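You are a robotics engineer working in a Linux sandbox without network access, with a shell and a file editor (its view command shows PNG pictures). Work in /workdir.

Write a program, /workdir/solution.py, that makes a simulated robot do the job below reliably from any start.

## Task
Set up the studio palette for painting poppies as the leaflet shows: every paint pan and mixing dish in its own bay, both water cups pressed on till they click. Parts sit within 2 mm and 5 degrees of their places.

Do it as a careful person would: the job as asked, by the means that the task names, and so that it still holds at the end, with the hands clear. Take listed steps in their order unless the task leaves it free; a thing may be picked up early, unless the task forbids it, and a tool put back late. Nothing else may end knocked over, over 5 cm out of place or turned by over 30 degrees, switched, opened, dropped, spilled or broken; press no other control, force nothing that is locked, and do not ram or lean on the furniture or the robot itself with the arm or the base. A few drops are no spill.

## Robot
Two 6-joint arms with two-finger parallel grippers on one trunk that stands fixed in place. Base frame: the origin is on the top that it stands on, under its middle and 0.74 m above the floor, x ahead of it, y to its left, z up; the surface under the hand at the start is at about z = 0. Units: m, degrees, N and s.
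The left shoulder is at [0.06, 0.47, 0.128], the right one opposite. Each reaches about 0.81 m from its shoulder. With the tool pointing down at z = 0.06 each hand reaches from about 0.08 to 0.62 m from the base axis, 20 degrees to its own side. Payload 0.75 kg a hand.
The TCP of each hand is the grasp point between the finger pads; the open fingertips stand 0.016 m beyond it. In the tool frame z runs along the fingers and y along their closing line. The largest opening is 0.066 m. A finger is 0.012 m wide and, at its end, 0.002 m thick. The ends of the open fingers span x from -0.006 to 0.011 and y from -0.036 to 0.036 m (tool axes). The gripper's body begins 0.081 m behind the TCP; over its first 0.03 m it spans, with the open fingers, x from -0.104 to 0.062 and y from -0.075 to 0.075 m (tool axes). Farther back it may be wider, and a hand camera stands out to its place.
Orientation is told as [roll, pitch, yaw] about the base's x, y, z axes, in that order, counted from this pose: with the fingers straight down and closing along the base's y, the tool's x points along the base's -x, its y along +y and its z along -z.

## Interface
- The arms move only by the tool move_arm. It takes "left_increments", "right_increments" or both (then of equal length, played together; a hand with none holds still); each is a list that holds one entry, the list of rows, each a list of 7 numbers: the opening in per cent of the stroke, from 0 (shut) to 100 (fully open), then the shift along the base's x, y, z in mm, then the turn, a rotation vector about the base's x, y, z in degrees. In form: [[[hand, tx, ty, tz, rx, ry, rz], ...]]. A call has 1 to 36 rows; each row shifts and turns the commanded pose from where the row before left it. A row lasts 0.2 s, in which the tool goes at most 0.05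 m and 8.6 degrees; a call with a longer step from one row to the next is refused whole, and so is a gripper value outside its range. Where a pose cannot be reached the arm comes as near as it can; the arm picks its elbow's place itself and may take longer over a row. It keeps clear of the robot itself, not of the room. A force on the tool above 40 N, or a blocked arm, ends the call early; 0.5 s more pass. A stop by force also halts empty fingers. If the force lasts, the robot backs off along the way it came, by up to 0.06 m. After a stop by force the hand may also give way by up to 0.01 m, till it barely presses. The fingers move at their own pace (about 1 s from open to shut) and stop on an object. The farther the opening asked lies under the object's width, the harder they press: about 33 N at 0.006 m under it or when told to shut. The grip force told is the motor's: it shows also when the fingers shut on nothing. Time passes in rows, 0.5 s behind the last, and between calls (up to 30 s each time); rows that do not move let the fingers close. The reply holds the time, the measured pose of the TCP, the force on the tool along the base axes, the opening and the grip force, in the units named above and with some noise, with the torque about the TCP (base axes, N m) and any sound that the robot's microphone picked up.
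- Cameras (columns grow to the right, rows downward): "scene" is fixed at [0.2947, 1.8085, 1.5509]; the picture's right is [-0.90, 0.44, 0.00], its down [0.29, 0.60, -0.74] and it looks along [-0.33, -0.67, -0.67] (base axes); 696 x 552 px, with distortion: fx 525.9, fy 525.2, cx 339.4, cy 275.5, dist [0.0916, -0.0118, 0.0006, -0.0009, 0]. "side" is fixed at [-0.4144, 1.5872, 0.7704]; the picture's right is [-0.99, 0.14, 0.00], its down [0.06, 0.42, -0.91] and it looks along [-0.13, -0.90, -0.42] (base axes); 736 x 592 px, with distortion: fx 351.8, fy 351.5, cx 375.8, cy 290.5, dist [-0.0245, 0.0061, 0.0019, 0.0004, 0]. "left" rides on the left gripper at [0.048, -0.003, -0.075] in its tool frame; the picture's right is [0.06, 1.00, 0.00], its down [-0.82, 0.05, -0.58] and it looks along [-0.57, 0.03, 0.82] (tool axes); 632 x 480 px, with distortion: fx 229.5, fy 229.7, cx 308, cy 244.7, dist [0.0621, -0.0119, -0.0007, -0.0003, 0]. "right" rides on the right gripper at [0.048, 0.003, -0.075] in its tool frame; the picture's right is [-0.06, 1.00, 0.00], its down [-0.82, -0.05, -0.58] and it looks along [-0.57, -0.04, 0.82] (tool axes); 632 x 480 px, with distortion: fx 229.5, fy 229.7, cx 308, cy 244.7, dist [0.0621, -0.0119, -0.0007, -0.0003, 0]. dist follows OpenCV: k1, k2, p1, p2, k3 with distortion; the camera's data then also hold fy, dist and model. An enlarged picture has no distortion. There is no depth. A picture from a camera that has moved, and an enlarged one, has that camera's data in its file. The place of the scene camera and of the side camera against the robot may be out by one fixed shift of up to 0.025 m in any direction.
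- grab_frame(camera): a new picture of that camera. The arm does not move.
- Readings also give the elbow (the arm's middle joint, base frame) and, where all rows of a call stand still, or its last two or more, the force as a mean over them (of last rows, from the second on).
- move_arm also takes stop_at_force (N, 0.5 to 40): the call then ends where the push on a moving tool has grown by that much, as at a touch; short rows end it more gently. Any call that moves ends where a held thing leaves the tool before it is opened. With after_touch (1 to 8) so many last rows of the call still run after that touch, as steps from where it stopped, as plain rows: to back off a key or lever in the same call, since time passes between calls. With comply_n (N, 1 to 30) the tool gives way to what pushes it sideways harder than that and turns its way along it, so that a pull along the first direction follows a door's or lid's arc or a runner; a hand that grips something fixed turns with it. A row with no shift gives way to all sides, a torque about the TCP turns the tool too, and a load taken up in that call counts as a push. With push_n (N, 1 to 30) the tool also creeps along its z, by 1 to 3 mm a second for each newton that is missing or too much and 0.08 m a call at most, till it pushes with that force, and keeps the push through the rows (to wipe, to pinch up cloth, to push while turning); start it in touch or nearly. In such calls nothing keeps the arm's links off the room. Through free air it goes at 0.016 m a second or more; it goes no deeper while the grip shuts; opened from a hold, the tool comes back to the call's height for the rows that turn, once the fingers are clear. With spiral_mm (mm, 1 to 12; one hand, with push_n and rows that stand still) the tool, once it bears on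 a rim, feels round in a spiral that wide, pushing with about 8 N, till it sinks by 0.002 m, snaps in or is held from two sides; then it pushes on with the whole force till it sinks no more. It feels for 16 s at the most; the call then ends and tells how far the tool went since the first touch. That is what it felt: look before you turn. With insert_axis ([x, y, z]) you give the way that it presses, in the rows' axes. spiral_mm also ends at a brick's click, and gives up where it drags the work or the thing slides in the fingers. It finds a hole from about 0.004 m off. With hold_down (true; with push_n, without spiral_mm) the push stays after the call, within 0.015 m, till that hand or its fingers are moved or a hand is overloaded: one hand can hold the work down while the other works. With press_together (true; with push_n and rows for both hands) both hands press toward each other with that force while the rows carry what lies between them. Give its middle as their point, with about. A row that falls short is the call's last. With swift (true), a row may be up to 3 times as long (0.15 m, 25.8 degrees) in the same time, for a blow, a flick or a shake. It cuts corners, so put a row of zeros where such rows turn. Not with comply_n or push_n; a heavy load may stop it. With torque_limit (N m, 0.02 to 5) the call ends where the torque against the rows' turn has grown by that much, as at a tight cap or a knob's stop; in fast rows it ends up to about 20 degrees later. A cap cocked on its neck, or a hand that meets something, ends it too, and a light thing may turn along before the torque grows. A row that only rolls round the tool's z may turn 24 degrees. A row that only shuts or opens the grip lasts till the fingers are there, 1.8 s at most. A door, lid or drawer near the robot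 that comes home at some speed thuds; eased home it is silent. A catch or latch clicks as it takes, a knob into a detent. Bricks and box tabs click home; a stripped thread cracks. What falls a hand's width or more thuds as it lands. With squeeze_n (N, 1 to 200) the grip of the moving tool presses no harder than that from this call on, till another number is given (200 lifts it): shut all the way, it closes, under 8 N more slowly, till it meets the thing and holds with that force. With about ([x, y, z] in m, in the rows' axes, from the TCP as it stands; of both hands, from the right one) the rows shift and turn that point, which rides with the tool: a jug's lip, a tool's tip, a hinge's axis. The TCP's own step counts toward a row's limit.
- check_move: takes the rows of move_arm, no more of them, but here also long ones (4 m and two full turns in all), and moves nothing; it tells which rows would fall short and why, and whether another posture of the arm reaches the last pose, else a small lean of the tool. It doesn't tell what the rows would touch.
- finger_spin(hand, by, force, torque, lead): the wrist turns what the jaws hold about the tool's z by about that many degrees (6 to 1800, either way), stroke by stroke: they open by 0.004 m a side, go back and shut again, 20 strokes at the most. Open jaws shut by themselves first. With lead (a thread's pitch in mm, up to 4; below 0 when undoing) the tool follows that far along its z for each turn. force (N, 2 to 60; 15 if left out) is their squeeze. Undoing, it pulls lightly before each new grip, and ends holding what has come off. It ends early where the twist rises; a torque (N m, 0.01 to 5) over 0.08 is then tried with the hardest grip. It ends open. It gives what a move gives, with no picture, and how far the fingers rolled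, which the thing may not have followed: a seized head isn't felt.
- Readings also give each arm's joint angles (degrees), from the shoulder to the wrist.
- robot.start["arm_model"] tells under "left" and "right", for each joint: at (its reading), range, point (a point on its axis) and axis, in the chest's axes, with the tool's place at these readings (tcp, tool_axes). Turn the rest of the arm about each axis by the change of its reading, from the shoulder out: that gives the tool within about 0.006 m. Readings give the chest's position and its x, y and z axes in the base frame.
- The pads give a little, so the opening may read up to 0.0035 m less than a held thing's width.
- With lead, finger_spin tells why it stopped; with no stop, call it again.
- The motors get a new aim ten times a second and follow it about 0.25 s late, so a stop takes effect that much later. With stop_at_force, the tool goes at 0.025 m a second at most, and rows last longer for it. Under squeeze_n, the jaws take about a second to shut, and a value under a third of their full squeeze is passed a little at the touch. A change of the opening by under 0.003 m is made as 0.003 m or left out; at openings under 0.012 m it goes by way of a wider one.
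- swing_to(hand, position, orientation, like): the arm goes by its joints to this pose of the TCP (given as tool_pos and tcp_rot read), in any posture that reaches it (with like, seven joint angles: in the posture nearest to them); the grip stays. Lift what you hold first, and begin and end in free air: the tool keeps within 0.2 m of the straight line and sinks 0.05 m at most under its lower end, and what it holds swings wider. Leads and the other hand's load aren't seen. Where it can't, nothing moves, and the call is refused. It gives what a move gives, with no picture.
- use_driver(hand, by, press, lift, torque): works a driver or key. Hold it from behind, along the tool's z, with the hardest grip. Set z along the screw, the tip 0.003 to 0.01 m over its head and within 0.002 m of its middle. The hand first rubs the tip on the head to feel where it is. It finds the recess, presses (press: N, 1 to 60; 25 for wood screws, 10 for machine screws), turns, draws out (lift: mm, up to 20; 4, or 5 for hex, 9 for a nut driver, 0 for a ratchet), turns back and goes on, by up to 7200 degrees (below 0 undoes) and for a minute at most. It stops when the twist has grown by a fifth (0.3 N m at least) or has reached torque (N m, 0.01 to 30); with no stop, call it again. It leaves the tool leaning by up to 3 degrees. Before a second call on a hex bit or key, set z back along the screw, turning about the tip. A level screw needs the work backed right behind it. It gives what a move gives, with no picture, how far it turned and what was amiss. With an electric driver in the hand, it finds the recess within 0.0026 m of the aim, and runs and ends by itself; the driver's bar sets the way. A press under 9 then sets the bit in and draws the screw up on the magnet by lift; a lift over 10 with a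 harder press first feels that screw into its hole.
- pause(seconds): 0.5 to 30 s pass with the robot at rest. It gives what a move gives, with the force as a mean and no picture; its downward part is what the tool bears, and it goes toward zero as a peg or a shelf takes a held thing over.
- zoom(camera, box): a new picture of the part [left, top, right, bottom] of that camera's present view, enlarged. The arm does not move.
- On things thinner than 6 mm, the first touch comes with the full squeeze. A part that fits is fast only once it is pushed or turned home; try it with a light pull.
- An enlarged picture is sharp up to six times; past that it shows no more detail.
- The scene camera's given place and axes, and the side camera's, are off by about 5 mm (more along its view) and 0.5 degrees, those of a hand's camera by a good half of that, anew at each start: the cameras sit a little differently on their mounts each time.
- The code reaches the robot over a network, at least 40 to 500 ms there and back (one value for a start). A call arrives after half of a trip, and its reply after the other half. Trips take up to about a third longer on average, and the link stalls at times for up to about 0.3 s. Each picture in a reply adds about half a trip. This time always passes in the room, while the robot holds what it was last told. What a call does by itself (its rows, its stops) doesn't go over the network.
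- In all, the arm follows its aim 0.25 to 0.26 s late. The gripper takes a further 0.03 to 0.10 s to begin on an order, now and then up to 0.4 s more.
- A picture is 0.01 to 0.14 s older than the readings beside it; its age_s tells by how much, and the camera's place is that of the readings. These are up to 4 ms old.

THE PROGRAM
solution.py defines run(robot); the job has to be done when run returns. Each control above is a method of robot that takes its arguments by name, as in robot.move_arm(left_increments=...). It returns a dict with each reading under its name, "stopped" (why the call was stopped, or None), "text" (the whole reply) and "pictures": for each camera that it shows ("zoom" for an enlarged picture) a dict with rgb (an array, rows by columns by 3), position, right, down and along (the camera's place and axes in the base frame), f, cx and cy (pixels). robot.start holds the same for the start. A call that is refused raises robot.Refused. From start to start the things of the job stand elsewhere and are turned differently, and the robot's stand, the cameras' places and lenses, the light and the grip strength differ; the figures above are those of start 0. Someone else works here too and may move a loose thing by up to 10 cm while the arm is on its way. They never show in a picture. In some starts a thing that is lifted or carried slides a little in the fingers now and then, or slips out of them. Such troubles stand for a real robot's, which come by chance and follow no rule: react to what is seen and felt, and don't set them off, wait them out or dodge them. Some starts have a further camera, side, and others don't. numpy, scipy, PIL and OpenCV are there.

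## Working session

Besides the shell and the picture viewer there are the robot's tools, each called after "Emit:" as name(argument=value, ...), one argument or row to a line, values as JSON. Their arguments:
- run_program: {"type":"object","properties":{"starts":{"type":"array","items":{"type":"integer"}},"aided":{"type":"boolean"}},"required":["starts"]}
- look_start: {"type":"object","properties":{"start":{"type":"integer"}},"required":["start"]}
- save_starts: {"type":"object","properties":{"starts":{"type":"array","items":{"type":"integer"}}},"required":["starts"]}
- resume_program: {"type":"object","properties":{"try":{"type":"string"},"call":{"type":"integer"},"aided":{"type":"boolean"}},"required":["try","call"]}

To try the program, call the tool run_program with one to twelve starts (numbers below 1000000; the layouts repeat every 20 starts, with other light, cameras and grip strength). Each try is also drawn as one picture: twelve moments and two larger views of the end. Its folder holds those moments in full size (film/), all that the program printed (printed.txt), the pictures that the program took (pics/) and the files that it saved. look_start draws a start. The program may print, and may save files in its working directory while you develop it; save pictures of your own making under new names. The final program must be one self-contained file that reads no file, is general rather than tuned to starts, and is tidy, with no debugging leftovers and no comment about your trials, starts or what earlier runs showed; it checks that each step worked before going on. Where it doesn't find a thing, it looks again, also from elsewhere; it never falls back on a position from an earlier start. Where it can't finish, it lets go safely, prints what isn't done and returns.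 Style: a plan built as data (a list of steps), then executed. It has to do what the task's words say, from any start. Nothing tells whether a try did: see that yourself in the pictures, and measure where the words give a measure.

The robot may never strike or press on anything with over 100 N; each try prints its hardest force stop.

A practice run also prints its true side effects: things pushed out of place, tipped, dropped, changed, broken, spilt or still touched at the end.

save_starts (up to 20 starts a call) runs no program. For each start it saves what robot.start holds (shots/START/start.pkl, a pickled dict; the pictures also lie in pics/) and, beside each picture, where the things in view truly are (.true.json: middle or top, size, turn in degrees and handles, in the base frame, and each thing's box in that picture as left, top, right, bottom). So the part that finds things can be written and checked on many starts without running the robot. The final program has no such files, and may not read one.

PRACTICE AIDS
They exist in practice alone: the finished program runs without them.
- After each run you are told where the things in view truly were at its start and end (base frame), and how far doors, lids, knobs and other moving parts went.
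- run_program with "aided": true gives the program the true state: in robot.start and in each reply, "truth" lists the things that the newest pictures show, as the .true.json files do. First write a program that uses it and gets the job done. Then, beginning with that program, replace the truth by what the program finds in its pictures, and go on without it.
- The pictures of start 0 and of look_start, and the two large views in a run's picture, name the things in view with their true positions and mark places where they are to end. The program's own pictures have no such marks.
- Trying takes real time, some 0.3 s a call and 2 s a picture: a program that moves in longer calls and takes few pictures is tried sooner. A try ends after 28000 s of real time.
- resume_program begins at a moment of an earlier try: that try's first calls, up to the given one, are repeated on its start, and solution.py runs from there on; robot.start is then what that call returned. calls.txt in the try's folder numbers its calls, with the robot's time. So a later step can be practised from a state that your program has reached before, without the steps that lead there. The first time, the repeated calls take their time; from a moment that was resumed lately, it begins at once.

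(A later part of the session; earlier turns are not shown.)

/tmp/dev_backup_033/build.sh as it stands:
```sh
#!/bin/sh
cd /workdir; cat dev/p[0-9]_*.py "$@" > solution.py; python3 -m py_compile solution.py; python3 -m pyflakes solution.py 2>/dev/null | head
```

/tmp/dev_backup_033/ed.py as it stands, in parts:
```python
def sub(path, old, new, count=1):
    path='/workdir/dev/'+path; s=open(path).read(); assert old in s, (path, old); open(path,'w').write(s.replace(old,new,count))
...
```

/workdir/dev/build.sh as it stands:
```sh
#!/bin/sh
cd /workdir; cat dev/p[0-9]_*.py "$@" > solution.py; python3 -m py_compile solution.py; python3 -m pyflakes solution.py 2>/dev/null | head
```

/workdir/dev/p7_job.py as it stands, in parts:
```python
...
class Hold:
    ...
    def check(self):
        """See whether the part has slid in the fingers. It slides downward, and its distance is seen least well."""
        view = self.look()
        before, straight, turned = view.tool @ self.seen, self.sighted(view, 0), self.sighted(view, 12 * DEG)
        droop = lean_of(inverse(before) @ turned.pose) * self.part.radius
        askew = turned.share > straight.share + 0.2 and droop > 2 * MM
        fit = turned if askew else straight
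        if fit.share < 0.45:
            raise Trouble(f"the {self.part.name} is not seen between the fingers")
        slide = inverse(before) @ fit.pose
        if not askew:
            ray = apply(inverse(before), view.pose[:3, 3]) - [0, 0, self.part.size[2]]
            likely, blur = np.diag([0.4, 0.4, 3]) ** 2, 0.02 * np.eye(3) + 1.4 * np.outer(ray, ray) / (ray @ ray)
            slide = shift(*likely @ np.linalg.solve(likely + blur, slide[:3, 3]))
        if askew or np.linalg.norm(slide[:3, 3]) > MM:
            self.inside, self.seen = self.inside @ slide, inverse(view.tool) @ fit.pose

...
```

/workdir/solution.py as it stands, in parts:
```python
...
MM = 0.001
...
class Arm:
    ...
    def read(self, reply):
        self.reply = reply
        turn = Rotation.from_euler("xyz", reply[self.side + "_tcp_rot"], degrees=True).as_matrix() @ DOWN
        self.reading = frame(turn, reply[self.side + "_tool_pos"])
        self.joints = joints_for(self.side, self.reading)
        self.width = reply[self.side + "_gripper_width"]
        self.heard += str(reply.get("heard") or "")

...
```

```bash
cd /workdir && python3 - <<'E'
exec(open('/workdir/dev/ed.py').read())
sub('p7_job.py',"askew = turned.share > straight.share + 0.2 and droop > 2 * MM","askew = turned.share > straight.share + (0.12 if isinstance(self.part, Dish) else 0.2) and droop > 2 * MM")
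E
sh dev/build.sh dev/hooks.py; grep -n "askew = turned" solution.py | awk '{print length}'; cat dev/p5_chart.py dev/p6_plan.py | head -430
```

```text
118


# ---------------------------------------------------------------- the table from above

CELL = 2 * MM
CORNER, CELLS = np.array([-0.04, -0.8]), (801, 421)
GROUND = np.dstack([np.indices(CELLS)[::-1].transpose(1, 2, 0) * CELL + CORNER, np.zeros(CELLS)])
MIDDLE = shift(*GROUND[CELLS[0] // 2, CELLS[1] // 2])
LEAFLET_SIZE, LEAFLET_LEAN = (0.195, 0.42, 0.27), 27 * DEG
TALL = 1.0


def cells_of(points):
    column, row = np.moveaxis(np.round((points[..., :2] - CORNER) / CELL).astype(int), -1, 0)
    return row.clip(0, CELLS[0] - 1), column.clip(0, CELLS[1] - 1)


def area(pose, corners, margin=0.0):
    """The cells under a level shape."""
    mask = np.zeros(CELLS, np.uint8)
    cv2.fillConvexPoly(mask, np.round((apply(pose, corners)[:, :2] - CORNER) / CELL * 16).astype(np.int32), 1, shift=4)
    return widened(mask, margin) > 0


def widened(image, margin):
    return cv2.dilate(image, cv2.getStructuringElement(cv2.MORPH_ELLIPSE, (2 * round(margin / CELL) + 1,) * 2))


def palette_area(palette, margin=0.0):
    return area(palette, np.array([[1, 1, 0], [1, -1, 0], [-1, -1, 0], [-1, 1, 0]]) * [*PALETTE_SIZE, 0] / 2, margin)


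def robot_heights():
    """The arms' feet with their plates, and the pole between them."""
    heights = np.zeros(CELLS, np.float32)
    arm, pole = ((0.115, 0.012), (0.075, 0.2)), ((0.06, 0.03), (0.03, TALL))
    for foot, steps in ((SHOULDER["left"], arm), (SHOULDER["right"], arm), (np.zeros(3), pole)):
        for radius, height in steps:
            heights[np.linalg.norm((GROUND - foot)[..., :2], axis=2) < radius] = height
    return heights


def median(layers):
    """Over the first axis, leaving out what is not a number. Sorts the layers."""
    layers.sort(0)
    count = np.isfinite(layers).sum(0)[None]
    return sum(np.take_along_axis(layers, np.maximum(k, 0), 0)[0] for k in ((count - 1) // 2, count // 2)) / 2


def table_tint(views):
    """The hue that one camera gives to the bare table."""
    flats = [view.flatten(view.colour, shift(0.3, 0), (0.2, 0.45), 8 * MM) for view in views]
    return np.median(np.concatenate([hue(flat[valid]) for flat, valid in flats]), 0)


def against_table(view):
    """The picture's colours, counted from that of the bare table."""
    flat, valid = view.flatten(view.colour, shift(*view.pose[:2, 3]), (0.3, 0.3), 8 * MM)
    colours = flat[valid] - view.tint
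    bare = np.argsort(np.linalg.norm(hue(colours), axis=1))[:1 + len(colours) // 3]
    return (view.colour - view.tint - np.median(colours[bare])).astype(np.float32)


class Chart:
    """Several views laid over each other on a level plane at that height."""

    def __init__(self, views, height):
        layers = np.empty((len(views), *CELLS, 3), np.float32)
        for layer, view in zip(layers, views):
            flat, valid = view.flatten(against_table(view), MIDDLE @ shift(z=height), MIDDLE[:2, 3] - CORNER, CELL)
            valid &= np.linalg.norm(GROUND[..., :2] - view.pose[:2, 3], axis=2) < 1.2 * view.pose[2, 3]
            layer[:] = np.where(valid[..., None], flat, np.nan)
        colour = median(layers)
        self.valid = np.isfinite(colour[..., 0])
        self.colour = np.nan_to_num(colour).astype(np.float32)
        self.light = self.colour.mean(2)
        self.vivid = np.linalg.norm(hue(self.colour), axis=2)

    def mean(self, pose, size):
        """The colour of a rectangle."""
        grid = np.stack([*np.meshgrid(*(np.linspace(-s / 2, s / 2, 9) for s in size)), np.zeros((9, 9))], -1)
        return self.colour[cells_of(apply(pose, grid))].mean((0, 1))

    def find(self, image, outline, turns, keep, where):
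        border = outline.cells(CELL)
        found = matches(np.pad(image, border, "edge"), np.pad(self.valid & where, border), outline, CELL, turns, keep)
        return [(score, MIDDLE @ pose) for score, pose in found]


def spaced(found, gap, taken=()):
    """Of finds in the order of their merit, those that keep that gap from all better ones and from the taken."""
    kept = []
    for score, pose in found:
        if all(apart(pose, other) > gap for other in [*taken, *(pose for _, pose in kept)]):
            kept.append((score, pose))
    return kept


def paired(parts, poses, costs, limit):
    """Give each part the pose that suits it, at the least cost for all."""
    costs = np.minimum(np.reshape(costs, (len(parts), len(poses))), limit)
    return {parts[i]: poses[k] for i, k in zip(*linear_sum_assignment(costs)) if costs[i, k] < limit}


def find_cups(palette, chart, cups, where):
    blue = np.exp(-(np.linalg.norm(hue(chart.colour - cups[0].colour), axis=2) / 0.2) ** 2) * (chart.light < -0.4)
    blue = cv2.GaussianBlur((blue * where).astype(np.float32), (0, 0), 6)
    peaks = np.argwhere((blue == ndimage.maximum_filter(blue, 15)) & (blue > 0.4))
    poses = [shift(*GROUND[tuple(peak)]) for peak in peaks]
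    known = [cup.seat(palette) if cup.pose is None else cup.pose for cup in cups]
    return paired(cups, poses, [[apart(last, pose) ** 2 for pose in poses] for last in known], 2.0)


def find_pans(chart, pans, where):
    found = chart.find(0.7 * chart.light - chart.vivid, rectangle((0.0235, 0.0335), 0, CELL, CELL),
                       np.arange(0, 180, 6) * DEG, 60, where)
    found = [(score, pose) for score, pose in spaced(found, 0.02) if score > 0.4]
    colours = [chart.mean(pose, (0.012, 0.02)) for _, pose in found]
    costs = [[colour_gap(colour, pan.colour) + 1 - score for colour, (score, _) in zip(colours, found)] for pan in pans]
    return paired(pans, [pose for _, pose in found], costs, 0.85)


def colour_gap(seen, paint):
    """How unlike a paint a colour is; the paint may shine, which makes it paler."""
    shining = np.log(np.exp(paint) + np.linspace(-0.02, 0.3, 17)[:, None])
    return np.min(np.linalg.norm(hue(seen - shining), axis=1) + 0.4 * np.abs((seen - shining).mean(1)))


def find_dishes(chart, dishes, where):
    rim = rectangle((0.0746, 0.0486), 0, CELL, 4 * MM) + rectangle((0.0834, 0.0574), 0, CELL, 4 * MM, outward=-1)
    found = spaced(chart.find(chart.light, rim, np.arange(0, 180, 3) * DEG, 20, where), 0.05)

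    def cost(dish, pose):
        stains = np.array([chart.mean(pose @ shift(x), (0.014, 0.02)) for x in (-0.024, 0, 0.024)])
        return 2 * np.linalg.norm(hue(stains) - dish.colour)

    def right_way_round(dish, pose):
        return min(pose, pose @ level(0, 0, math.pi), key=functools.partial(cost, dish))

    costs = [[cost(dish, right_way_round(dish, pose)) + 0.6 - score for score, pose in found] for dish in dishes]
    pairs = paired(dishes, [pose for _, pose in found], costs, 0.5)
    return {dish: right_way_round(dish, pose) for dish, pose in pairs.items()}


def find_parts(chart, parts, where, palette):
    """The poses of those parts that the chart shows within where."""
    found = {}
    for kind, finder in ((Cup, functools.partial(find_cups, palette)), (Pan, find_pans), (Dish, find_dishes)):
        wanted = [part for part in parts if isinstance(part, kind)]
        found.update(finder(chart, wanted, where) if wanted else {})
        for part, pose in found.items():
            where = where & ~area(pose, part.footprint(), 4 * MM * (kind is Cup))
    return found


def find_walls(chart):
    """Heights: tall from where the table ends, at the back and at both sides."""
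    heights, other = np.zeros(CELLS, np.float32), chart.colour[..., 0] - chart.colour[..., 2] > 0.07
    ahead = (GROUND[..., 0] > 0.2) & chart.valid
    for along, axis in ((GROUND[..., 0], 0), (GROUND[..., 1], 1), (-GROUND[..., 1], 1)):
        share = (other & ahead).sum(axis) / np.maximum(ahead.sum(axis), 50)
        lines = along.mean(axis)
        ends = lines[(share > 0.85) & (lines > 0.5)]
        heights[along > ends.min(initial=math.inf) - 6 * MM] = TALL
    return heights


def find_leaflets(chart, where):
    """Heights: the slopes of the leaflets that stand on the table."""
    warmth = chart.colour[..., 0] - chart.colour[..., 2]
    paper = 0.15 * (np.clip(warmth / 0.08, 0, 1) + np.clip(chart.light / 0.2, -1, 1))
    foot = rectangle((0.06, LEAFLET_SIZE[1]), 0, CELL, CELL, (0.03, 0), outward=-1)
    found = chart.find(paper, foot.only(foot.normals[:, 0] > -0.5), np.arange(-15, 15.1, 0.75) * DEG, 12, where)
    heights = np.zeros(CELLS, np.float32)
    for score, pose in spaced(found, LEAFLET_SIZE[1]):
        x, y, _ = np.moveaxis(apply(inverse(pose), GROUND) + [CELL, 0, 0], -1, 0)
        under = (x > 0) & (x < LEAFLET_SIZE[0]) & (np.abs(y) < LEAFLET_SIZE[1] / 2 + CELL) & (score > 0.36)
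        heights[under] = np.minimum(x[under] / math.tan(LEAFLET_LEAN), LEAFLET_SIZE[2]) + MM
    return heights


def find_clutter(views, chart, where):
    """Heights: how far up the other things reach, which is where nearly all views see the same strong colour."""
    def striking(colour):
        return (np.linalg.norm(hue(colour), axis=-1) > 0.15) | (colour.mean(-1) < -0.9)

    feet = ndimage.binary_opening(striking(chart.colour) & where, np.ones((4, 4)))
    near = (widened(feet.astype(np.uint8), 0.016) > 0) & where
    levels, cells = np.arange(0.012, 0.25, 0.004), np.argwhere(near)
    images, heights = [against_table(view) for view in views], np.zeros(CELLS, np.float32)
    for first in range(0, len(cells), 500):
        batch = tuple(cells[first:first + 500].T)
        pixels = [view.pixels(GROUND[batch][:, None] + levels[:, None] * [0, 0, 1]) for view in views]
        colours = np.array([np.where(view.shows(spots)[..., None], sample(image, spots), np.nan)
                            for view, image, spots in zip(views, images, pixels)])
        usual, seen = median(colours.copy()), np.isfinite(colours[..., 0]).sum(0)
        agreed = (striking(colours) & (np.linalg.norm(hue(colours - usual), axis=-1) < 0.25)).sum(0)
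        heights[batch] = np.where((seen >= 4) & (agreed >= 0.85 * seen), levels + 0.006, 0).max(1)
    return np.maximum(widened(heights, CELL), feet * np.float32(0.012))


# ---------------------------------------------------------------- room to move

JOINT_LIMITS = np.array([[-150, -60, 36, -115, 10, -165], [150, 68, 150, 115, 121, 165]]) * DEG
LONGEST_SPAN = 0.585
TILTS = (-35, -24, -12, 0, 10, 18, 24, 30, 35)
FINGER_GAP, CARRY, HOVER, ROOM = 5 * MM, 0.03, 0.055, 0.022
REGRIP = 3.0  # the effort of setting a part down and taking it up anew

# Ways between two poses, the simplest first: how much higher, whether upright, how much nearer to the shoulder.
DETOURS = sorted(itertools.product((0, 0.012, 0.025, 0.045, 0.07, 0.11, 0.16, 0.22), (False, True), (0, 0.06, -0.08)),
                 key=lambda way: way[0] + 0.04 * way[1] + abs(way[2]))


class Relief:
    """The heights of all that stands on the table."""

    RINGS = np.array([0, 2, 4, 6, 10, 14, 20, 30, 44, 60]) * MM

    def __init__(self, heights):
        self.heights = heights
        self.layers = np.dstack([widened(heights, ring) for ring in self.RINGS])

    def gaps(self, points):
        """How far each point is from the nearest thing, as far as the widest ring tells."""
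        above = points[:, 2:] - self.layers[cells_of(points)]
        return np.maximum(above, np.r_[0, self.RINGS[:-1]]).min(1).clip(max=self.RINGS[-1])


def block(xs, ys, zs):
    """Points on the edges and faces of a box, given in millimetres."""
    steps = [np.linspace(low, high, 2 + (high - low) // 22) for low, high in (xs, ys, zs)]
    return np.array(list(itertools.product(*steps))) * MM


HAND_BODY = np.r_[block((-19, 17), (-75, 75), (-96, -75)), block((-27, 25), (-75, 75), (-104, -102)),
                  block((38, 59), (-10, 10), (-92, -68)), block((-110, -55), (-21, 21), (-135, -86))]


@functools.cache
def hand_shape(opening):
    """Points on the hand in its tool frame, and how much room each of them needs."""
    fingers = [(0.003 + across * min(0.005 + 0.33 * back, 0.028),
                side * (opening / 2 + outer * min(0.002 + 0.47 * back, 0.03)), 0.016 - back)
               for back in np.array([0, 4, 8, 14, 22, 32, 45, 60, 75]) * MM
               for across, side, outer in itertools.product((-1, 0, 1), (-1, 1), (0, 1))]
    points = np.r_[fingers, HAND_BODY]
    return points, np.clip(1.5 * MM + 0.07 * (0.016 - points[:, 2]), 0, 6 * MM)


def link_gap(side, q, relief):
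    """The room left round the forearm and the elbow."""
    elbow, wrist, tool = skeleton(side, q)
    corner = SHOULDER[side] + rz(q[0]) @ ry(q[1]) @ [0, 0, UPPER_ARM[2]]
    shares = np.linspace(0, 1, 8)[:, None]
    points = np.r_[wrist + shares[:4] * 0.18 * tool[:3, 2], wrist + shares * (elbow - wrist), [corner]]
    return relief.gaps(points).min() - 0.034


def within_limits(side, q, give=0.0):
    """Whether the joints can take these readings, and the robot lets the hand come that close to the arm's foot."""
    x, y, z = (apply(tool_at(side, q), HAND_BODY) - SHOULDER[side] * [1, 1, 0]).T
    return bool(np.all(q > JOINT_LIMITS[0] - give * 5 * DEG) and np.all(q < JOINT_LIMITS[1] + give * 4 * DEG)
                and np.all(np.hypot(x, y) > np.interp(z, (0.085, 0.125), (0.117, 0.077)) - give * 3 * MM))


def strain(arm, pose, relief, opening):
    """How awkward a pose is for the arm: stretched, or close to things. Infinite where it cannot be taken."""
    q = arm.solve(pose)
    if not within_limits(arm.side, q):
        return math.inf
    points, needs = hand_shape(opening)
    crowding = needs / np.maximum(relief.gaps(apply(pose, points)), 1e-6)
    tips, body = crowding[needs < 3 * MM].max(), crowding[needs >= 3 * MM].max()
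    links = 6 * MM / max(link_gap(arm.side, q + arm.errors, relief), 1e-6)
    if max(tips, body, links) > 1:
        return math.inf
    stretched, straight = max(0, (55 * DEG - q[2]) / (15 * DEG)), max(0, (30 * DEG - q[4]) / (20 * DEG))
    return stretched ** 2 + straight ** 2 + 2 * tips ** 2 + 5 * max(body, links) ** 2


def raised(arm, pose, height, pull=0.0):
    """The pose lifted by height, and drawn toward the shoulder by pull or as far as the arm's length asks."""
    wrist = apply(pose, [0, 0, -WRIST_TO_TCP]) + [0, 0, height] - SHOULDER[arm.side]
    out = math.hypot(wrist[0], wrist[1])
    pull = max(pull, out - math.sqrt(max(LONGEST_SPAN ** 2 - wrist[2] ** 2, 0.01)))
    return shift(*(-pull * wrist[:2] / out), height) @ pose


def heading(tool):
    """The way that the hand's camera looks, across the table."""
    return math.atan2(-tool[0, 1], tool[1, 1])


def arc(side, a, b):
    """Poses from a (left out) to b on which the wrist swings round the shoulder and the hand stays upright."""
    def polar(pose):
        x, y, z = apply(pose, [0, 0, -WRIST_TO_TCP]) - SHOULDER[side]
        bearing = math.atan2(y, x)
        yaw = bearing + wrap(heading(pose) - bearing)
        return np.r_[math.hypot(x, y), bearing, z, yaw, to_vector(frame(rz(-yaw) @ pose[:3, :3] @ DOWN))[3:]]

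    start, way = polar(a), polar(b) - polar(a)
    length = np.linalg.norm(way[:3] * [1, start[0] + max(way[0], 0), 1])
    count = max(1, math.ceil(length / 0.025), math.ceil(np.linalg.norm(way[3:]) / (7 * DEG)))
    poses = []
    for k in range(1, count + 1):
        out, bearing, z, yaw, *lean = start + way * k / count
        axes = rz(yaw) @ Rotation.from_rotvec(lean).as_matrix() @ DOWN
        poses.append(frame(axes, SHOULDER[side] + rz(bearing) @ [out, 0, z] + WRIST_TO_TCP * axes[:, 2]))
    return poses


def route(arm, start, end, relief, opening, load=np.empty((0, 3))):
    """The simplest way between two poses that leaves room round the arm and the points of its load."""
    points = np.r_[hand_shape(opening)[0], load]

    def room(pose):
        q = arm.solve(pose)
        if not within_limits(arm.side, q, give=1):
            return -0.01
        return min(relief.gaps(apply(pose, points)).min(), link_gap(arm.side, q + arm.errors, relief))

    def share(pose):
        """Of the room that is wanted, which is less near the ends if there is less at the ends."""
        wanted = min(ROOM, *(least + 0.25 * np.linalg.norm(to_vector(inverse(other) @ pose) * ([1] * 3 + [0.05] * 3))
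                             for other, least in ends))
        return (room(pose) + 0.011) / (wanted + 0.009)

    def stop(pose, height, pull, upright):
        pose = frame(facing(heading(pose)), pose[:3, 3]) if upright else pose
        return raised(arm, pose, max(0, height - pose[2, 3]), pull)

    ways, ends = [], [(pose, max(room(pose), -0.008)) for pose in (start, end)]
    for rise, upright, pull in DETOURS:
        height = min(start[2, 3], end[2, 3]) + rise
        stops = [start, stop(start, height, pull, upright), stop(end, height, pull, upright), end]
        poses = [pose for a, b in zip(stops, stops[1:]) for pose in arc(arm.side, a, b)]
        ways.append((min(map(share, poses)), poses))
        if ways[-1][0] >= 1:
            return poses
    least, poses = max(ways, key=lambda way: way[0])
    if least < 0.5:
        raise Trouble("there is no free way for the arm")
    return poses


class Grip:
    """One way for an arm to hold a part: turned against it, and tilted about the line between the fingers."""

    def __init__(self, arm, part, turn, tilt, along=0.0, roll=0.0):
        self.arm, self.turn, self.tilt, self.plain = arm, turn, tilt, along == roll == 0
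        self.width = part.size[0] if turn == 90 else part.size[1]
        self.opening = min(STROKE, self.width + 2 * FINGER_GAP)
        axes = rz(turn * DEG) @ rx(roll * DEG) @ facing(0, tilt * DEG)
        tips = rz(turn * DEG) @ [along * part.size[0], 0, part.tip + 0.005 * abs(math.sin(tilt * DEG))]
        self.tool = frame(axes, tips - axes @ [0.003, 0, 0.016])

    def effort(self, pose, relief, opening):
        """For taking the part up at that pose, or for setting it down."""
        total = 0.8 * (self.tilt / 35) ** 2 + (0 if self.plain else 1)
        for height, weight in ((0, 1), (CARRY / 2, 0.1), (HOVER, 0.1)):
            if total < math.inf:
                total += weight * strain(self.arm, self.over(pose, height), relief, opening)
        return total

    def resembles(self, other):
        return self.arm is other.arm and self.turn == other.turn and abs(self.tilt - other.tilt) < 8

    def over(self, pose, height):
        """The tool's pose that far above the part."""
        tool = pose @ shift(z=height) @ self.tool
        return raised(self.arm, tool, 0) if height > CARRY else tool


def efforts(part, pose, grips, relief, gap=FINGER_GAP):
    """For each grip: the least effort at that pose, and how the part is then thought to be turned."""
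    return {grip: min(((grip.effort(alike, relief, min(grip.opening, grip.width + 2 * gap)), alike)
                       for alike in part.alike(pose)), key=lambda option: option[0]) for grip in grips}


def bare_spots(part, relief):
    """Poses on the bare table where the part could wait, first those that both arms reach well."""
    free = cv2.distanceTransform((relief.heights == 0).astype(np.uint8), cv2.DIST_L2, 5)[::5, ::5] * CELL
    points = GROUND[::5, ::5]
    reach = np.array([np.linalg.norm(points - shoulder, axis=2) for shoulder in SHOULDER.values()])
    fit = (free > part.radius + 0.016) & (points[..., 0] > 0.1) & (reach.min(0) > 0.25)
    merit = (np.minimum(free, 0.07) - reach.max(0))[fit]
    best = [(0, shift(*point)) for point in points[fit][np.argsort(-merit)[:500]]]
    return [spot @ level(0, 0, turn * DEG)
            for _, spot in spaced(best, 0.055)[:10] for turn in range(0, part.period, 30)]


def onward(part, seat, grips, relief, spots):
    """For each grip: the least effort left till the part is seated, and where to set it down next."""
    best = dict.fromkeys(grips, (math.inf, None))
    best.update(efforts(part, seat, [grip for grip in grips if grip.plain], relief, 3 * MM))
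    stops = [efforts(part, spot, grips, relief) for spot in spots]
    for stop in 2 * stops:
        rest = REGRIP + min(stop[grip][0] + best[grip][0] for grip in grips)
        best.update({grip: (stop[grip][0] + rest, stop[grip][1]) for grip in grips
                     if stop[grip][0] + rest < best[grip][0]})
    return best


def choose_grip(part, seat, arms, relief):
    """The best grip, the pose that the part is then thought to have, and all grips; None if no hand can take it."""
    grips = [Grip(arm, part, *way) for arm in arms for way in itertools.product(part.turns, TILTS)]
    for attempt in ("direct", "by way of the table", "with an odd grip"):
        if attempt == "with an odd grip":
            odd = [Grip(arm, part, *way) for arm in arms
                   for way in itertools.product(part.turns, TILTS, (0, 0.22, -0.22), (0, 6, -6))]
            here = efforts(part, part.pose, [grip for grip in odd if not grip.plain], relief)
            grips += sorted(here, key=lambda grip: here[grip][0])[:12]
        here = efforts(part, part.pose, grips, relief)
        rest = onward(part, seat, grips, relief, [] if attempt == "direct" else bare_spots(part, relief))
        total = {grip: here[grip][0] + rest[grip][0] + 2 * sum(map(grip.resembles, part.misses)) for grip in grips}
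        best = min(grips, key=total.get)
        if total[best] < REGRIP + (2 if attempt == "direct" else 6):
            break
    return (best, here[best][1], grips) if total[best] < math.inf else None
```

Emit:
run_program(
  starts=[115,116,117,118,119],
  aided=true,
)

```text
start 115: the program ran to its end; ended at 980 s after 424 calls; force stops 0; side effects: none; picture: runs/037_start115/film.png
truly, at the start (base frame, m): studio palette middle [0.406, -0.018, 0.01], turned -86.0 degrees; scarlet paint pan middle [0.369, -0.417, 0.008], turned -41.0 degrees; rose paint pan middle [0.352, 0.144, 0.008], turned 97.0 degrees; sienna paint pan middle [0.182, 0.204, 0.008], turned -129.0 degrees; orange paint pan middle [0.141, -0.311, 0.008], turned 141.0 degrees; lemon paint pan middle [0.238, 0.041, 0.008], turned 134.0 degrees; grey paint pan middle [0.311, -0.213, 0.008], turned 47.0 degrees; ultramarine paint pan middle [0.456, -0.266, 0.008], turned 64.0 degrees; turquoise paint pan middle [0.267, -0.128, 0.008], turned -155.0 degrees; sap green paint pan middle [0.269, 0.252, 0.008], turned 153.0 degrees; violet paint pan middle [0.128, -0.16, 0.008], turned 105.0 degrees; plain mixing dish middle [0.437, 0.367, 0.008], turned -29.0 degrees; divided mixing dish middle [0.307, -0.307, 0.008], turned 86.0 degrees; clip-on water cup middle [0.419, 0.208, 0.019], turned 102.0 degrees; clip-on water cup middle [0.531, -0.235, 0.019], turned 21.0 degrees; palette leaflet middle [0.633, 0.051, 0.133], turned -91.0 degrees
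truly, at the end (base frame, m): studio palette middle [0.403, -0.016, 0.01], turned -86.0 degrees; scarlet paint pan middle [0.459, 0.087, 0.015], turned -87.0 degrees; rose paint pan middle [0.462, 0.051, 0.015], turned -86.0 degrees; sienna paint pan middle [0.464, 0.015, 0.015], turned 94.0 degrees; orange paint pan middle [0.466, -0.021, 0.015], turned -86.0 degrees; lemon paint pan middle [0.468, -0.057, 0.015], turned 94.0 degrees; grey paint pan middle [0.335, 0.079, 0.015], turned 94.0 degrees; ultramarine paint pan middle [0.337, 0.043, 0.015], turned 94.0 degrees; turquoise paint pan middle [0.34, 0.007, 0.015], turned 94.0 degrees; sap green paint pan middle [0.342, -0.029, 0.015], turned -86.0 degrees; violet paint pan middle [0.345, -0.065, 0.015], turned -86.0 degrees; plain mixing dish middle [0.399, 0.055, 0.015], turned -87.0 degrees; divided mixing dish middle [0.405, -0.034, 0.015], turned -86.0 degrees; clip-on water cup middle [0.369, -0.113, 0.032], turned 47.0 degrees; clip-on water cup middle [0.449, -0.108, 0.032], turned 70.0 degrees; medium poppy stem middle [0.446, 0.452, 0.076], turned -90.0 degrees
 424 END seated 14 pics 130 t 980.10 real 663.09 MB 533 cpu 67.11

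start 116: the program ran to its end; ended at 1093 s after 484 calls; force stops 0; side effects: none; picture: runs/037_start116/film.png
truly, at the start (base frame, m): studio palette middle [0.426, -0.064, 0.01], turned -95.0 degrees; scarlet paint pan middle [0.474, -0.29, 0.008], turned 70.0 degrees; rose paint pan middle [0.472, 0.364, 0.008], turned 144.0 degrees; sienna paint pan middle [0.193, 0.116, 0.008], turned 165.0 degrees; orange paint pan middle [0.232, -0.27, 0.008], turned 115.0 degrees; lemon paint pan middle [0.366, 0.126, 0.008], turned 83.0 degrees; grey paint pan middle [0.393, -0.286, 0.008], turned 140.0 degrees; ultramarine paint pan middle [0.347, -0.361, 0.008], turned 178.0 degrees; turquoise paint pan middle [0.283, 0.261, 0.008], turned -152.0 degrees; sap green paint pan middle [0.411, 0.392, 0.008], turned -171.0 degrees; violet paint pan middle [0.164, -0.351, 0.008], turned 153.0 degrees; plain mixing dish middle [0.205, -0.038, 0.008], turned 50.0 degrees; divided mixing dish middle [0.565, -0.305, 0.008], turned 111.0 degrees; clip-on water cup middle [0.449, 0.127, 0.019], turned 156.0 degrees; clip-on water cup middle [0.233, -0.14, 0.019], turned -113.0 degrees; palette leaflet middle [0.64, -0.014, 0.133], turned -90.0 degrees
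truly, at the end (base frame, m): studio palette middle [0.428, -0.066, 0.01], turned -95.0 degrees; scarlet paint pan middle [0.498, 0.028, 0.015], turned 85.0 degrees; rose paint pan middle [0.495, -0.008, 0.015], turned -95.0 degrees; sienna paint pan middle [0.492, -0.044, 0.015], turned 85.0 degrees; orange paint pan middle [0.489, -0.08, 0.015], turned 85.0 degrees; lemon paint pan middle [0.485, -0.116, 0.015], turned 85.0 degrees; grey paint pan middle [0.374, 0.038, 0.015], turned -94.0 degrees; ultramarine paint pan middle [0.371, 0.002, 0.015], turned -94.0 degrees; turquoise paint pan middle [0.368, -0.034, 0.015], turned -95.0 degrees; sap green paint pan middle [0.365, -0.069, 0.015], turned 85.0 degrees; violet paint pan middle [0.362, -0.106, 0.015], turned 85.0 degrees; plain mixing dish middle [0.434, 0.005, 0.015], turned -95.0 degrees; divided mixing dish middle [0.426, -0.084, 0.015], turned -95.0 degrees; clip-on water cup middle [0.46, -0.164, 0.032], turned 2.0 degrees; clip-on water cup middle [0.38, -0.157, 0.032], turned -133.0 degrees; medium poppy stem middle [0.446, 0.452, 0.076], turned -90.0 degrees
Trouble: the arm fell short
 327   found violet pan 3 [164.0 -352.4 8.0] 152.26 0.00  true [0.164, -0.351, 0.008] yaw 153.0 tilt 0
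 484 END seated 14 pics 135 t 1092.70 real 739.62 MB 537 cpu 77.85

start 117: the program ran to its end; ended at 1090 s after 457 calls; force stops 0; side effects: none; picture: runs/037_start117/film.png
truly, at the start (base frame, m): studio palette middle [0.444, -0.085, 0.01], turned -90.0 degrees; scarlet paint pan middle [0.2, -0.035, 0.008], turned -130.0 degrees; rose paint pan middle [0.504, 0.186, 0.008], turned 59.0 degrees; sienna paint pan middle [0.482, 0.313, 0.008], turned -166.0 degrees; orange paint pan middle [0.227, -0.22, 0.008], turned -61.0 degrees; lemon paint pan middle [0.185, -0.102, 0.008], turned -65.0 degrees; grey paint pan middle [0.295, -0.297, 0.008], turned 115.0 degrees; ultramarine paint pan middle [0.225, -0.455, 0.008], turned -80.0 degrees; turquoise paint pan middle [0.391, 0.154, 0.008], turned 96.0 degrees; sap green paint pan middle [0.284, -0.003, 0.008], turned -30.0 degrees; violet paint pan middle [0.536, -0.45, 0.008], turned 72.0 degrees; plain mixing dish middle [0.183, 0.146, 0.008], turned -99.0 degrees; divided mixing dish middle [0.401, -0.382, 0.008], turned 148.0 degrees; clip-on water cup middle [0.302, -0.071, 0.019], turned -24.0 degrees; clip-on water cup middle [0.184, -0.289, 0.019], turned -15.0 degrees; medium poppy stem middle [0.446, 0.402, 0.076], turned -90.0 degrees
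truly, at the end (base frame, m): studio palette middle [0.445, -0.084, 0.01], turned -90.0 degrees; scarlet paint pan middle [0.508, 0.014, 0.015], turned -90.0 degrees; rose paint pan middle [0.507, -0.021, 0.015], turned 89.0 degrees; sienna paint pan middle [0.507, -0.057, 0.015], turned 89.0 degrees; orange paint pan middle [0.507, -0.093, 0.015], turned 90.0 degrees; lemon paint pan middle [0.506, -0.13, 0.015], turned 89.0 degrees; grey paint pan middle [0.384, 0.016, 0.015], turned 89.0 degrees; ultramarine paint pan middle [0.383, -0.021, 0.015], turned -90.0 degrees; turquoise paint pan middle [0.383, -0.057, 0.015], turned -90.0 degrees; sap green paint pan middle [0.383, -0.092, 0.015], turned 90.0 degrees; violet paint pan middle [0.382, -0.128, 0.015], turned -91.0 degrees; plain mixing dish middle [0.445, -0.012, 0.015], turned -91.0 degrees; divided mixing dish middle [0.444, -0.102, 0.015], turned -91.0 degrees; clip-on water cup middle [0.484, -0.179, 0.032], turned -112.0 degrees; clip-on water cup middle [0.404, -0.179, 0.032], turned -30.0 degrees; long poppy stem middle [0.446, 0.486, 0.093], turned -90.0 degrees
Trouble: the turquoise pan is not where it was
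 283   found turquoise pan 5 [340.7 127.4 8.0] 94.83 0.00  true [0.341, 0.128, 0.008] yaw 95.0 tilt 0
 457 END seated 14 pics 139 t 1090.40 real 769.06 MB 534 cpu 86.57

start 118: the program ran to its end; ended at 1000 s after 466 calls; force stops 0; side effects: none; picture: runs/037_start118/film.png
truly, at the start (base frame, m): studio palette middle [0.43, -0.019, 0.01], turned -91.0 degrees; scarlet paint pan middle [0.407, -0.185, 0.008], turned -120.0 degrees; rose paint pan middle [0.158, 0.078, 0.008], turned 163.0 degrees; sienna paint pan middle [0.168, -0.033, 0.008], turned 162.0 degrees; orange paint pan middle [0.284, -0.173, 0.008], turned 103.0 degrees; lemon paint pan middle [0.42, 0.193, 0.008], turned -43.0 degrees; grey paint pan middle [0.556, -0.353, 0.008], turned -130.0 degrees; ultramarine paint pan middle [0.268, -0.455, 0.008], turned 20.0 degrees; turquoise paint pan middle [0.288, -0.081, 0.008], turned 127.0 degrees; sap green paint pan middle [0.238, 0.098, 0.008], turned 82.0 degrees; violet paint pan middle [0.319, -0.319, 0.008], turned -163.0 degrees; plain mixing dish middle [0.463, 0.302, 0.008], turned 26.0 degrees; divided mixing dish middle [0.423, -0.273, 0.008], turned 90.0 degrees; clip-on water cup middle [0.557, 0.222, 0.019], turned 177.0 degrees; clip-on water cup middle [0.223, -0.169, 0.019], turned 83.0 degrees; palette leaflet middle [0.637, -0.06, 0.133], turned -90.0 degrees
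truly, at the end (base frame, m): studio palette middle [0.428, -0.02, 0.01], turned -91.0 degrees; scarlet paint pan middle [0.491, 0.078, 0.015], turned -91.0 degrees; rose paint pan middle [0.491, 0.043, 0.015], turned 89.0 degrees; sienna paint pan middle [0.491, 0.006, 0.015], turned 90.0 degrees; orange paint pan middle [0.49, -0.03, 0.015], turned 90.0 degrees; lemon paint pan middle [0.49, -0.066, 0.015], turned -91.0 degrees; grey paint pan middle [0.367, 0.08, 0.015], turned -91.0 degrees; ultramarine paint pan middle [0.367, 0.044, 0.015], turned -91.0 degrees; turquoise paint pan middle [0.366, 0.007, 0.015], turned -91.0 degrees; sap green paint pan middle [0.367, -0.028, 0.015], turned 89.0 degrees; violet paint pan middle [0.366, -0.065, 0.015], turned 89.0 degrees; plain mixing dish middle [0.429, 0.051, 0.015], turned -90.0 degrees; divided mixing dish middle [0.428, -0.038, 0.015], turned -90.0 degrees; clip-on water cup middle [0.468, -0.116, 0.032], turned -63.0 degrees; clip-on water cup middle [0.388, -0.115, 0.032], turned 96.0 degrees; long poppy stem middle [0.446, 0.486, 0.093], turned -90.0 degrees
 466 END seated 14 pics 133 t 999.50 real 675.68 MB 532 cpu 68.65

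start 119: the program ran to its end; ended at 1017 s after 458 calls; force stops 0; side effects: none; picture: runs/037_start119/film.png
truly, at the start (base frame, m): studio palette middle [0.364, 0.007, 0.01], turned 179.0 degrees; scarlet paint pan middle [0.38, -0.35, 0.008], turned -173.0 degrees; rose paint pan middle [0.106, 0.106, 0.008], turned -109.0 degrees; sienna paint pan middle [0.395, 0.381, 0.008], turned 59.0 degrees; orange paint pan middle [0.421, -0.439, 0.008], turned 123.0 degrees; lemon paint pan middle [0.43, 0.142, 0.008], turned -130.0 degrees; grey paint pan middle [0.542, -0.258, 0.008], turned -114.0 degrees; ultramarine paint pan middle [0.256, -0.295, 0.008], turned -121.0 degrees; turquoise paint pan middle [0.24, 0.277, 0.008], turned 37.0 degrees; sap green paint pan middle [0.366, 0.166, 0.008], turned 12.0 degrees; violet paint pan middle [0.367, -0.122, 0.008], turned 80.0 degrees; plain mixing dish middle [0.502, 0.384, 0.008], turned -3.0 degrees; divided mixing dish middle [0.33, -0.195, 0.008], turned -24.0 degrees; clip-on water cup middle [0.319, 0.273, 0.019], turned -133.0 degrees; clip-on water cup middle [0.425, -0.191, 0.019], turned -124.0 degrees; palette leaflet middle [0.631, 0.041, 0.133], turned -85.0 degrees
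truly, at the end (base frame, m): studio palette middle [0.362, 0.008, 0.01], turned 178.0 degrees; scarlet paint pan middle [0.459, -0.056, 0.015], turned 179.0 degrees; rose paint pan middle [0.423, -0.055, 0.015], turned 179.0 degrees; sienna paint pan middle [0.387, -0.055, 0.015], turned -2.0 degrees; orange paint pan middle [0.351, -0.053, 0.015], turned 178.0 degrees; lemon paint pan middle [0.315, -0.052, 0.015], turned -2.0 degrees; grey paint pan middle [0.462, 0.067, 0.015], turned -1.0 degrees; ultramarine paint pan middle [0.427, 0.068, 0.015], turned -2.0 degrees; turquoise paint pan middle [0.391, 0.069, 0.015], turned -2.0 degrees; sap green paint pan middle [0.355, 0.07, 0.015], turned 178.0 degrees; violet paint pan middle [0.319, 0.072, 0.015], turned 178.0 degrees; plain mixing dish middle [0.433, 0.006, 0.015], turned 178.0 degrees; divided mixing dish middle [0.345, 0.009, 0.015], turned 178.0 degrees; clip-on water cup middle [0.268, 0.051, 0.032], turned 120.0 degrees; clip-on water cup middle [0.266, -0.029, 0.032], turned 51.0 degrees; medium poppy stem middle [0.446, 0.452, 0.076], turned -90.0 degrees
Trouble: the violet pan does not go into its bay
 458 END seated 14 pics 131 t 1016.50 real 694.48 MB 536 cpu 63.09
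```

```bash
cd /workdir && python3 dev/summ.py 037 && python3 dev/summ.py 036; grep -n -B14 -A8 "TROUBLE" runs/037_start116/trace.txt | cut -c1-200 | head -60
```

```text
037_start115 L15 OK 1.6 slid [] F 29 brings 24444544A4524422 click ['13', '30'] miss 3 rest 1.28 []
037_start116 L16 OK 0.9 slid [] F 29 brings A4244A456B4C5242 click ['18', '22'] miss 5 rest 1.43 [' the arm fell short']
037_start117 L17 OK 1.4 slid [] F 26 brings 424254A4244444482 click ['13', '18'] miss 2 rest 2.63 [' the turquoise pan is not where it was']
037_start118 L18 OK 1.8 slid [] F 31 brings 244A6255444445262 click ['13', '26'] miss 7 rest 1.46 []
037_start119 L19 OK 1.4 slid [-2.8, -3.6, -2.0, -3.1, -1.2] F 30 brings 44844B2444G4546 click ['8', '22'] miss 3 rest 2.47 [' the violet pan does not go into its bay']
036_start110 L10 OK 1.5 slid [-2.5, -3.4, -5.7, -5.2, -4.3] F 27 brings 5A244A44544255222 click ['18', '13'] miss 1 rest 2.07 [' the ultramarine pan is not where it was']
036_start111 L11 OK 1.4 slid [-1.8] F 32 brings 5644AZ42444B4522 click ['18', '13'] miss 5 rest 1.98 [' the grey pan does not go into its bay', ' the grey pan does not go into its bay', ' the grey pan is not where it was']
036_start112 L12 OK 1.5 slid [-2.2] F 31 brings 424C442444A426482 click ['13', '22'] miss 3 rest 2.48 []
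036_start113 L13 OK 1.4 slid [-2.2] F 27 brings 4544444454B4522 click ['13', '8'] miss 2 rest 6.44 [' the plain dish does not lie in its plac']
036_start114 L14 OK 1.4 slid [-1.0, -1.5, -5.3] F 26 brings 284542444444424242 click ['18', '13'] miss 0 rest 1.34 [' the second water cup is not where it wa']
220- 303    bring [0.2 -0.5 -0.7] [-0.1 -0.1 -0.1] z 12.22 F [1.3 -1.8 -7.0]
221- 304    bring [0.6 -0.8 0.3] [0.3 -0.1 -0.1] z 12.64 F [-12.2 15.5 -0.2]
222- 304    settle True [-0.9 -0.6 0.3]
223- 305    bring [0.2 -0.4 2.9] [-0.3 -0.5 0.3] z 6.89 F [0.2 -0.4 8.4]
224- 306    bring [-1.3 -1.3 2.6] [-0.5 0.3 0.1] z 4.20 F [10.4 -14.4 -0.5]
225- 307    bring [-1.2 -1.3 0.9] [-0.5 0.1 0.2] z 2.52 F [-12.5 17.3 7.4]
226- 308    bring [-0.3 0.5 1.2] [-0.2 -0.1 0.1] z 0.71 F [9.2 -13.2 -3.4]
227- 311    palette 385 0.82 [1.4 1.7 0.2 0.1 -0.1 0.6]
228- 312    fit sap green pan 92 1.00 [0.1 0.4 -0.3 -0.0 0.0 -0.2]
229- 312    fit sap green pan 92 1.00 [0.0 -0.0 -0.4 -0.0 0.0 -0.0]
230- 312 grip violet pan right -24 36.00 True [162.0 -352.0 0.0 0.0 0.0 -24.0]
231- 316    fit violet pan 92 1.00 [2.3 0.1 -0.0 0.0 0.0 -3.4]
232- 316    fit violet pan 92 1.00 [0.0 -0.0 -0.1 -0.0 0.0 0.0]
233- 318    settle True [0.3 1.3 1.2]
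234: 319 TROUBLE the arm fell short
235- 327    fit violet pan 276 1.00 [-0.1 0.4 1.1 -1.9 0.6 -3.7]
236- 327    fit violet pan 276 1.00 [0.9 1.3 -10.7 -1.6 3.3 -3.6]
237- 327    fit violet pan 276 1.00 [3.0 2.4 -22.8 -1.8 1.6 2.3]
238- 327    rests violet pan False 315.69 -5.12
239- 327   found violet pan 3 [164.0 -352.4 8.0] 152.26 0.00  true [0.164, -0.351, 0.008] yaw 153.0 tilt 0
240- 327 grip violet pan right 30 36.00 True [164.0 -352.4 0.0 0.0 0.0 152.3]
241- 329    fit violet pan 92 1.00 [-0.0 0.7 0.2 0.0 -0.1 0.2]
242- 329    fit violet pan 92 1.00 [0.0 0.0 0.2 0.0 -0.2 0.0]
```

```bash
cd /workdir && grep -n -B34 -A14 "TROUBLE" runs/037_start119/trace.txt | cut -c1-200 | head -80
```

```text
216- 292    settle True [0.9 0.4 0.4]
217- 293    bring [0.1 -1.4 2.3] [-0.1 0.3 -0.2] z 6.45 F [1.5 -0.6 10.9]
218- 294    bring [-0.1 -0.3 1.1] [-0.3 -0.0 0.2] z 2.63 F [10.7 -12.7 -2.3]
219- 295    bring [-0.7 0.4 1.5] [0.1 0.1 0.1] z 1.03 F [10.9 -12.5 -2.8]
220- 298    palette 402 0.91 [0.3 -0.1 0.1 -0.1 -0.1 -0.1]
221- 299    fit sap green pan 92 1.00 [-0.5 0.5 0.6 0.0 -0.0 0.1]
222- 299    fit sap green pan 92 1.00 [-0.0 -0.0 0.8 0.0 -0.0 0.0]
223- 299 grip violet pan right -24 36.00 True [368.0 -126.0 0.0 0.0 0.0 78.0]
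224- 304    fit violet pan 92 1.00 [-0.7 -0.6 -0.0 0.0 -0.0 1.1]
225- 304    fit violet pan 92 1.00 [0.0 0.0 -0.1 0.0 -0.0 0.0]
226- 305    settle True [0.6 0.3 0.4]
227- 306    settle True [0.5 0.3 0.2]
228- 308    fit violet pan 92 0.93 [-0.4 -1.0 -0.6 -0.0 0.0 0.0]
229- 308    fit violet pan 92 0.91 [0.0 0.0 -0.6 -0.0 0.0 0.0]
230- 308    fit violet pan 92 0.97 [0.0 -0.0 -0.7 -0.1 0.0 -0.0]
231- 308   held [0.5 -0.2 -0.2 0.3 0.1 0.1] w 35.20
232- 311    fit violet pan 92 1.00 [0.1 -0.0 -1.4 0.0 0.0 -0.1]
233- 311    fit violet pan 92 1.00 [-0.5 -0.1 -1.2 0.0 2.6 -0.1]
234- 311   SLID violet pan [0.1 -0.0 -1.2 0.0 0.0 0.0] w 35.20
235- 312    palette 320 0.85 [-1.1 0.2 -0.3 0.1 -0.0 0.1]
236- 313    bring [-0.1 0.4 -0.3] [0.1 -0.1 0.2] z 11.95 F [6.7 23.5 -3.4]
237- 313    settle True [0.2 -0.4 -0.3]
238- 314    bring [-0.2 -0.1 1.6] [-0.1 0.1 0.1] z 5.56 F [0.4 2.6 5.0]
239- 315    bring [0.3 -2.0 3.1] [-0.4 0.5 0.3] z 4.71 F [-6.6 -18.6 1.8]
240- 316    bring [-0.7 -3.0 3.1] [-0.5 0.4 0.5] z 4.78 F [1.7 13.2 7.0]
241- 317    bring [-0.9 -1.8 3.8] [-0.5 0.3 0.2] z 5.42 F [1.5 4.4 7.1]
242- 318    bring [0.2 -2.1 3.2] [-0.5 0.1 0.1] z 16.26 F [5.9 19.8 -3.2]
243- 319    bring [-0.5 0.1 -0.9] [-0.1 0.0 0.3] z 11.39 F [-3.9 -7.3 0.4]
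244- 319    settle True [0.4 -0.1 -0.9]
245- 320    bring [-0.4 -0.4 0.2] [-0.1 -0.1 -0.1] z 4.14 F [-0.8 2.7 6.4]
246- 321    bring [1.7 -2.3 4.0] [-0.6 0.3 0.3] z 5.75 F [-3.4 -5.6 3.5]
247- 322    bring [3.6 -2.7 2.8] [-0.4 0.5 0.8] z 4.60 F [-0.1 3.8 6.8]
248- 323    bring [4.8 -3.9 3.2] [-0.4 0.4 0.9] z 5.17 F [-1.4 -3.6 4.8]
249- 324    bring [-0.4 -2.0 5.2] [-0.7 0.3 0.1] z 18.23 F [5.3 15.2 -2.6]
250: 324 TROUBLE the violet pan does not go into its bay
251- 327    fit violet pan 92 1.00 [0.0 0.1 0.2 -0.0 0.0 0.0]
252- 327    fit violet pan 92 1.00 [-0.7 0.1 0.4 -0.0 3.0 0.0]
253- 328    palette 332 0.85 [0.2 0.0 -0.3 0.1 -0.1 0.0]
254- 329    bring [0.3 -0.1 -0.9] [-0.0 -0.1 0.2] z 11.35 F [5.7 19.5 -2.3]
255- 329    settle True [-0.2 0.2 -0.9]
256- 330    bring [0.5 0.9 0.1] [0.3 0.5 0.2] z 3.97 F [1.8 9.1 5.7]
257- 331    bring [0.0 -2.3 2.3] [-0.3 0.2 0.3] z 3.91 F [-4.2 -13.0 -1.0]
258- 332    bring [0.4 -0.2 0.8] [-0.0 0.1 0.1] z 0.34 F [-7.6 -21.1 -1.3]
259- 335    palette 397 0.91 [0.0 -0.2 -0.2 0.1 -0.1 0.0]
260- 336    fit violet pan 92 1.00 [0.5 0.6 -0.9 0.0 0.0 -0.0]
261- 336    fit violet pan 92 1.00 [0.0 0.0 -1.2 0.0 0.0 -0.0]
262- 336 grip plain dish left -12 56.00 True [506.0 376.0 0.0 0.0 0.0 -3.0]
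263- 340    fit plain dish 290 0.99 [3.5 0.8 -0.9 -0.0 -0.1 -0.5]
264- 340    fit plain dish 290 1.00 [0.0 -0.0 -1.0 -0.1 -0.2 -0.0]
```

```bash
cd /workdir && sh dev/build.sh && awk 'length>120' solution.py | wc -l && grep -nE "truth|pickle|open\(|import os|#.*(start [0-9]|run [0-9]|trial)" solution.py; cp solution.py ckpt/v038.py; wc -l solution.py; md5sum solution.py
```

```text
0
1765 solution.py
9cbe510f46dba099b0a9062af9b3f68e  solution.py
```

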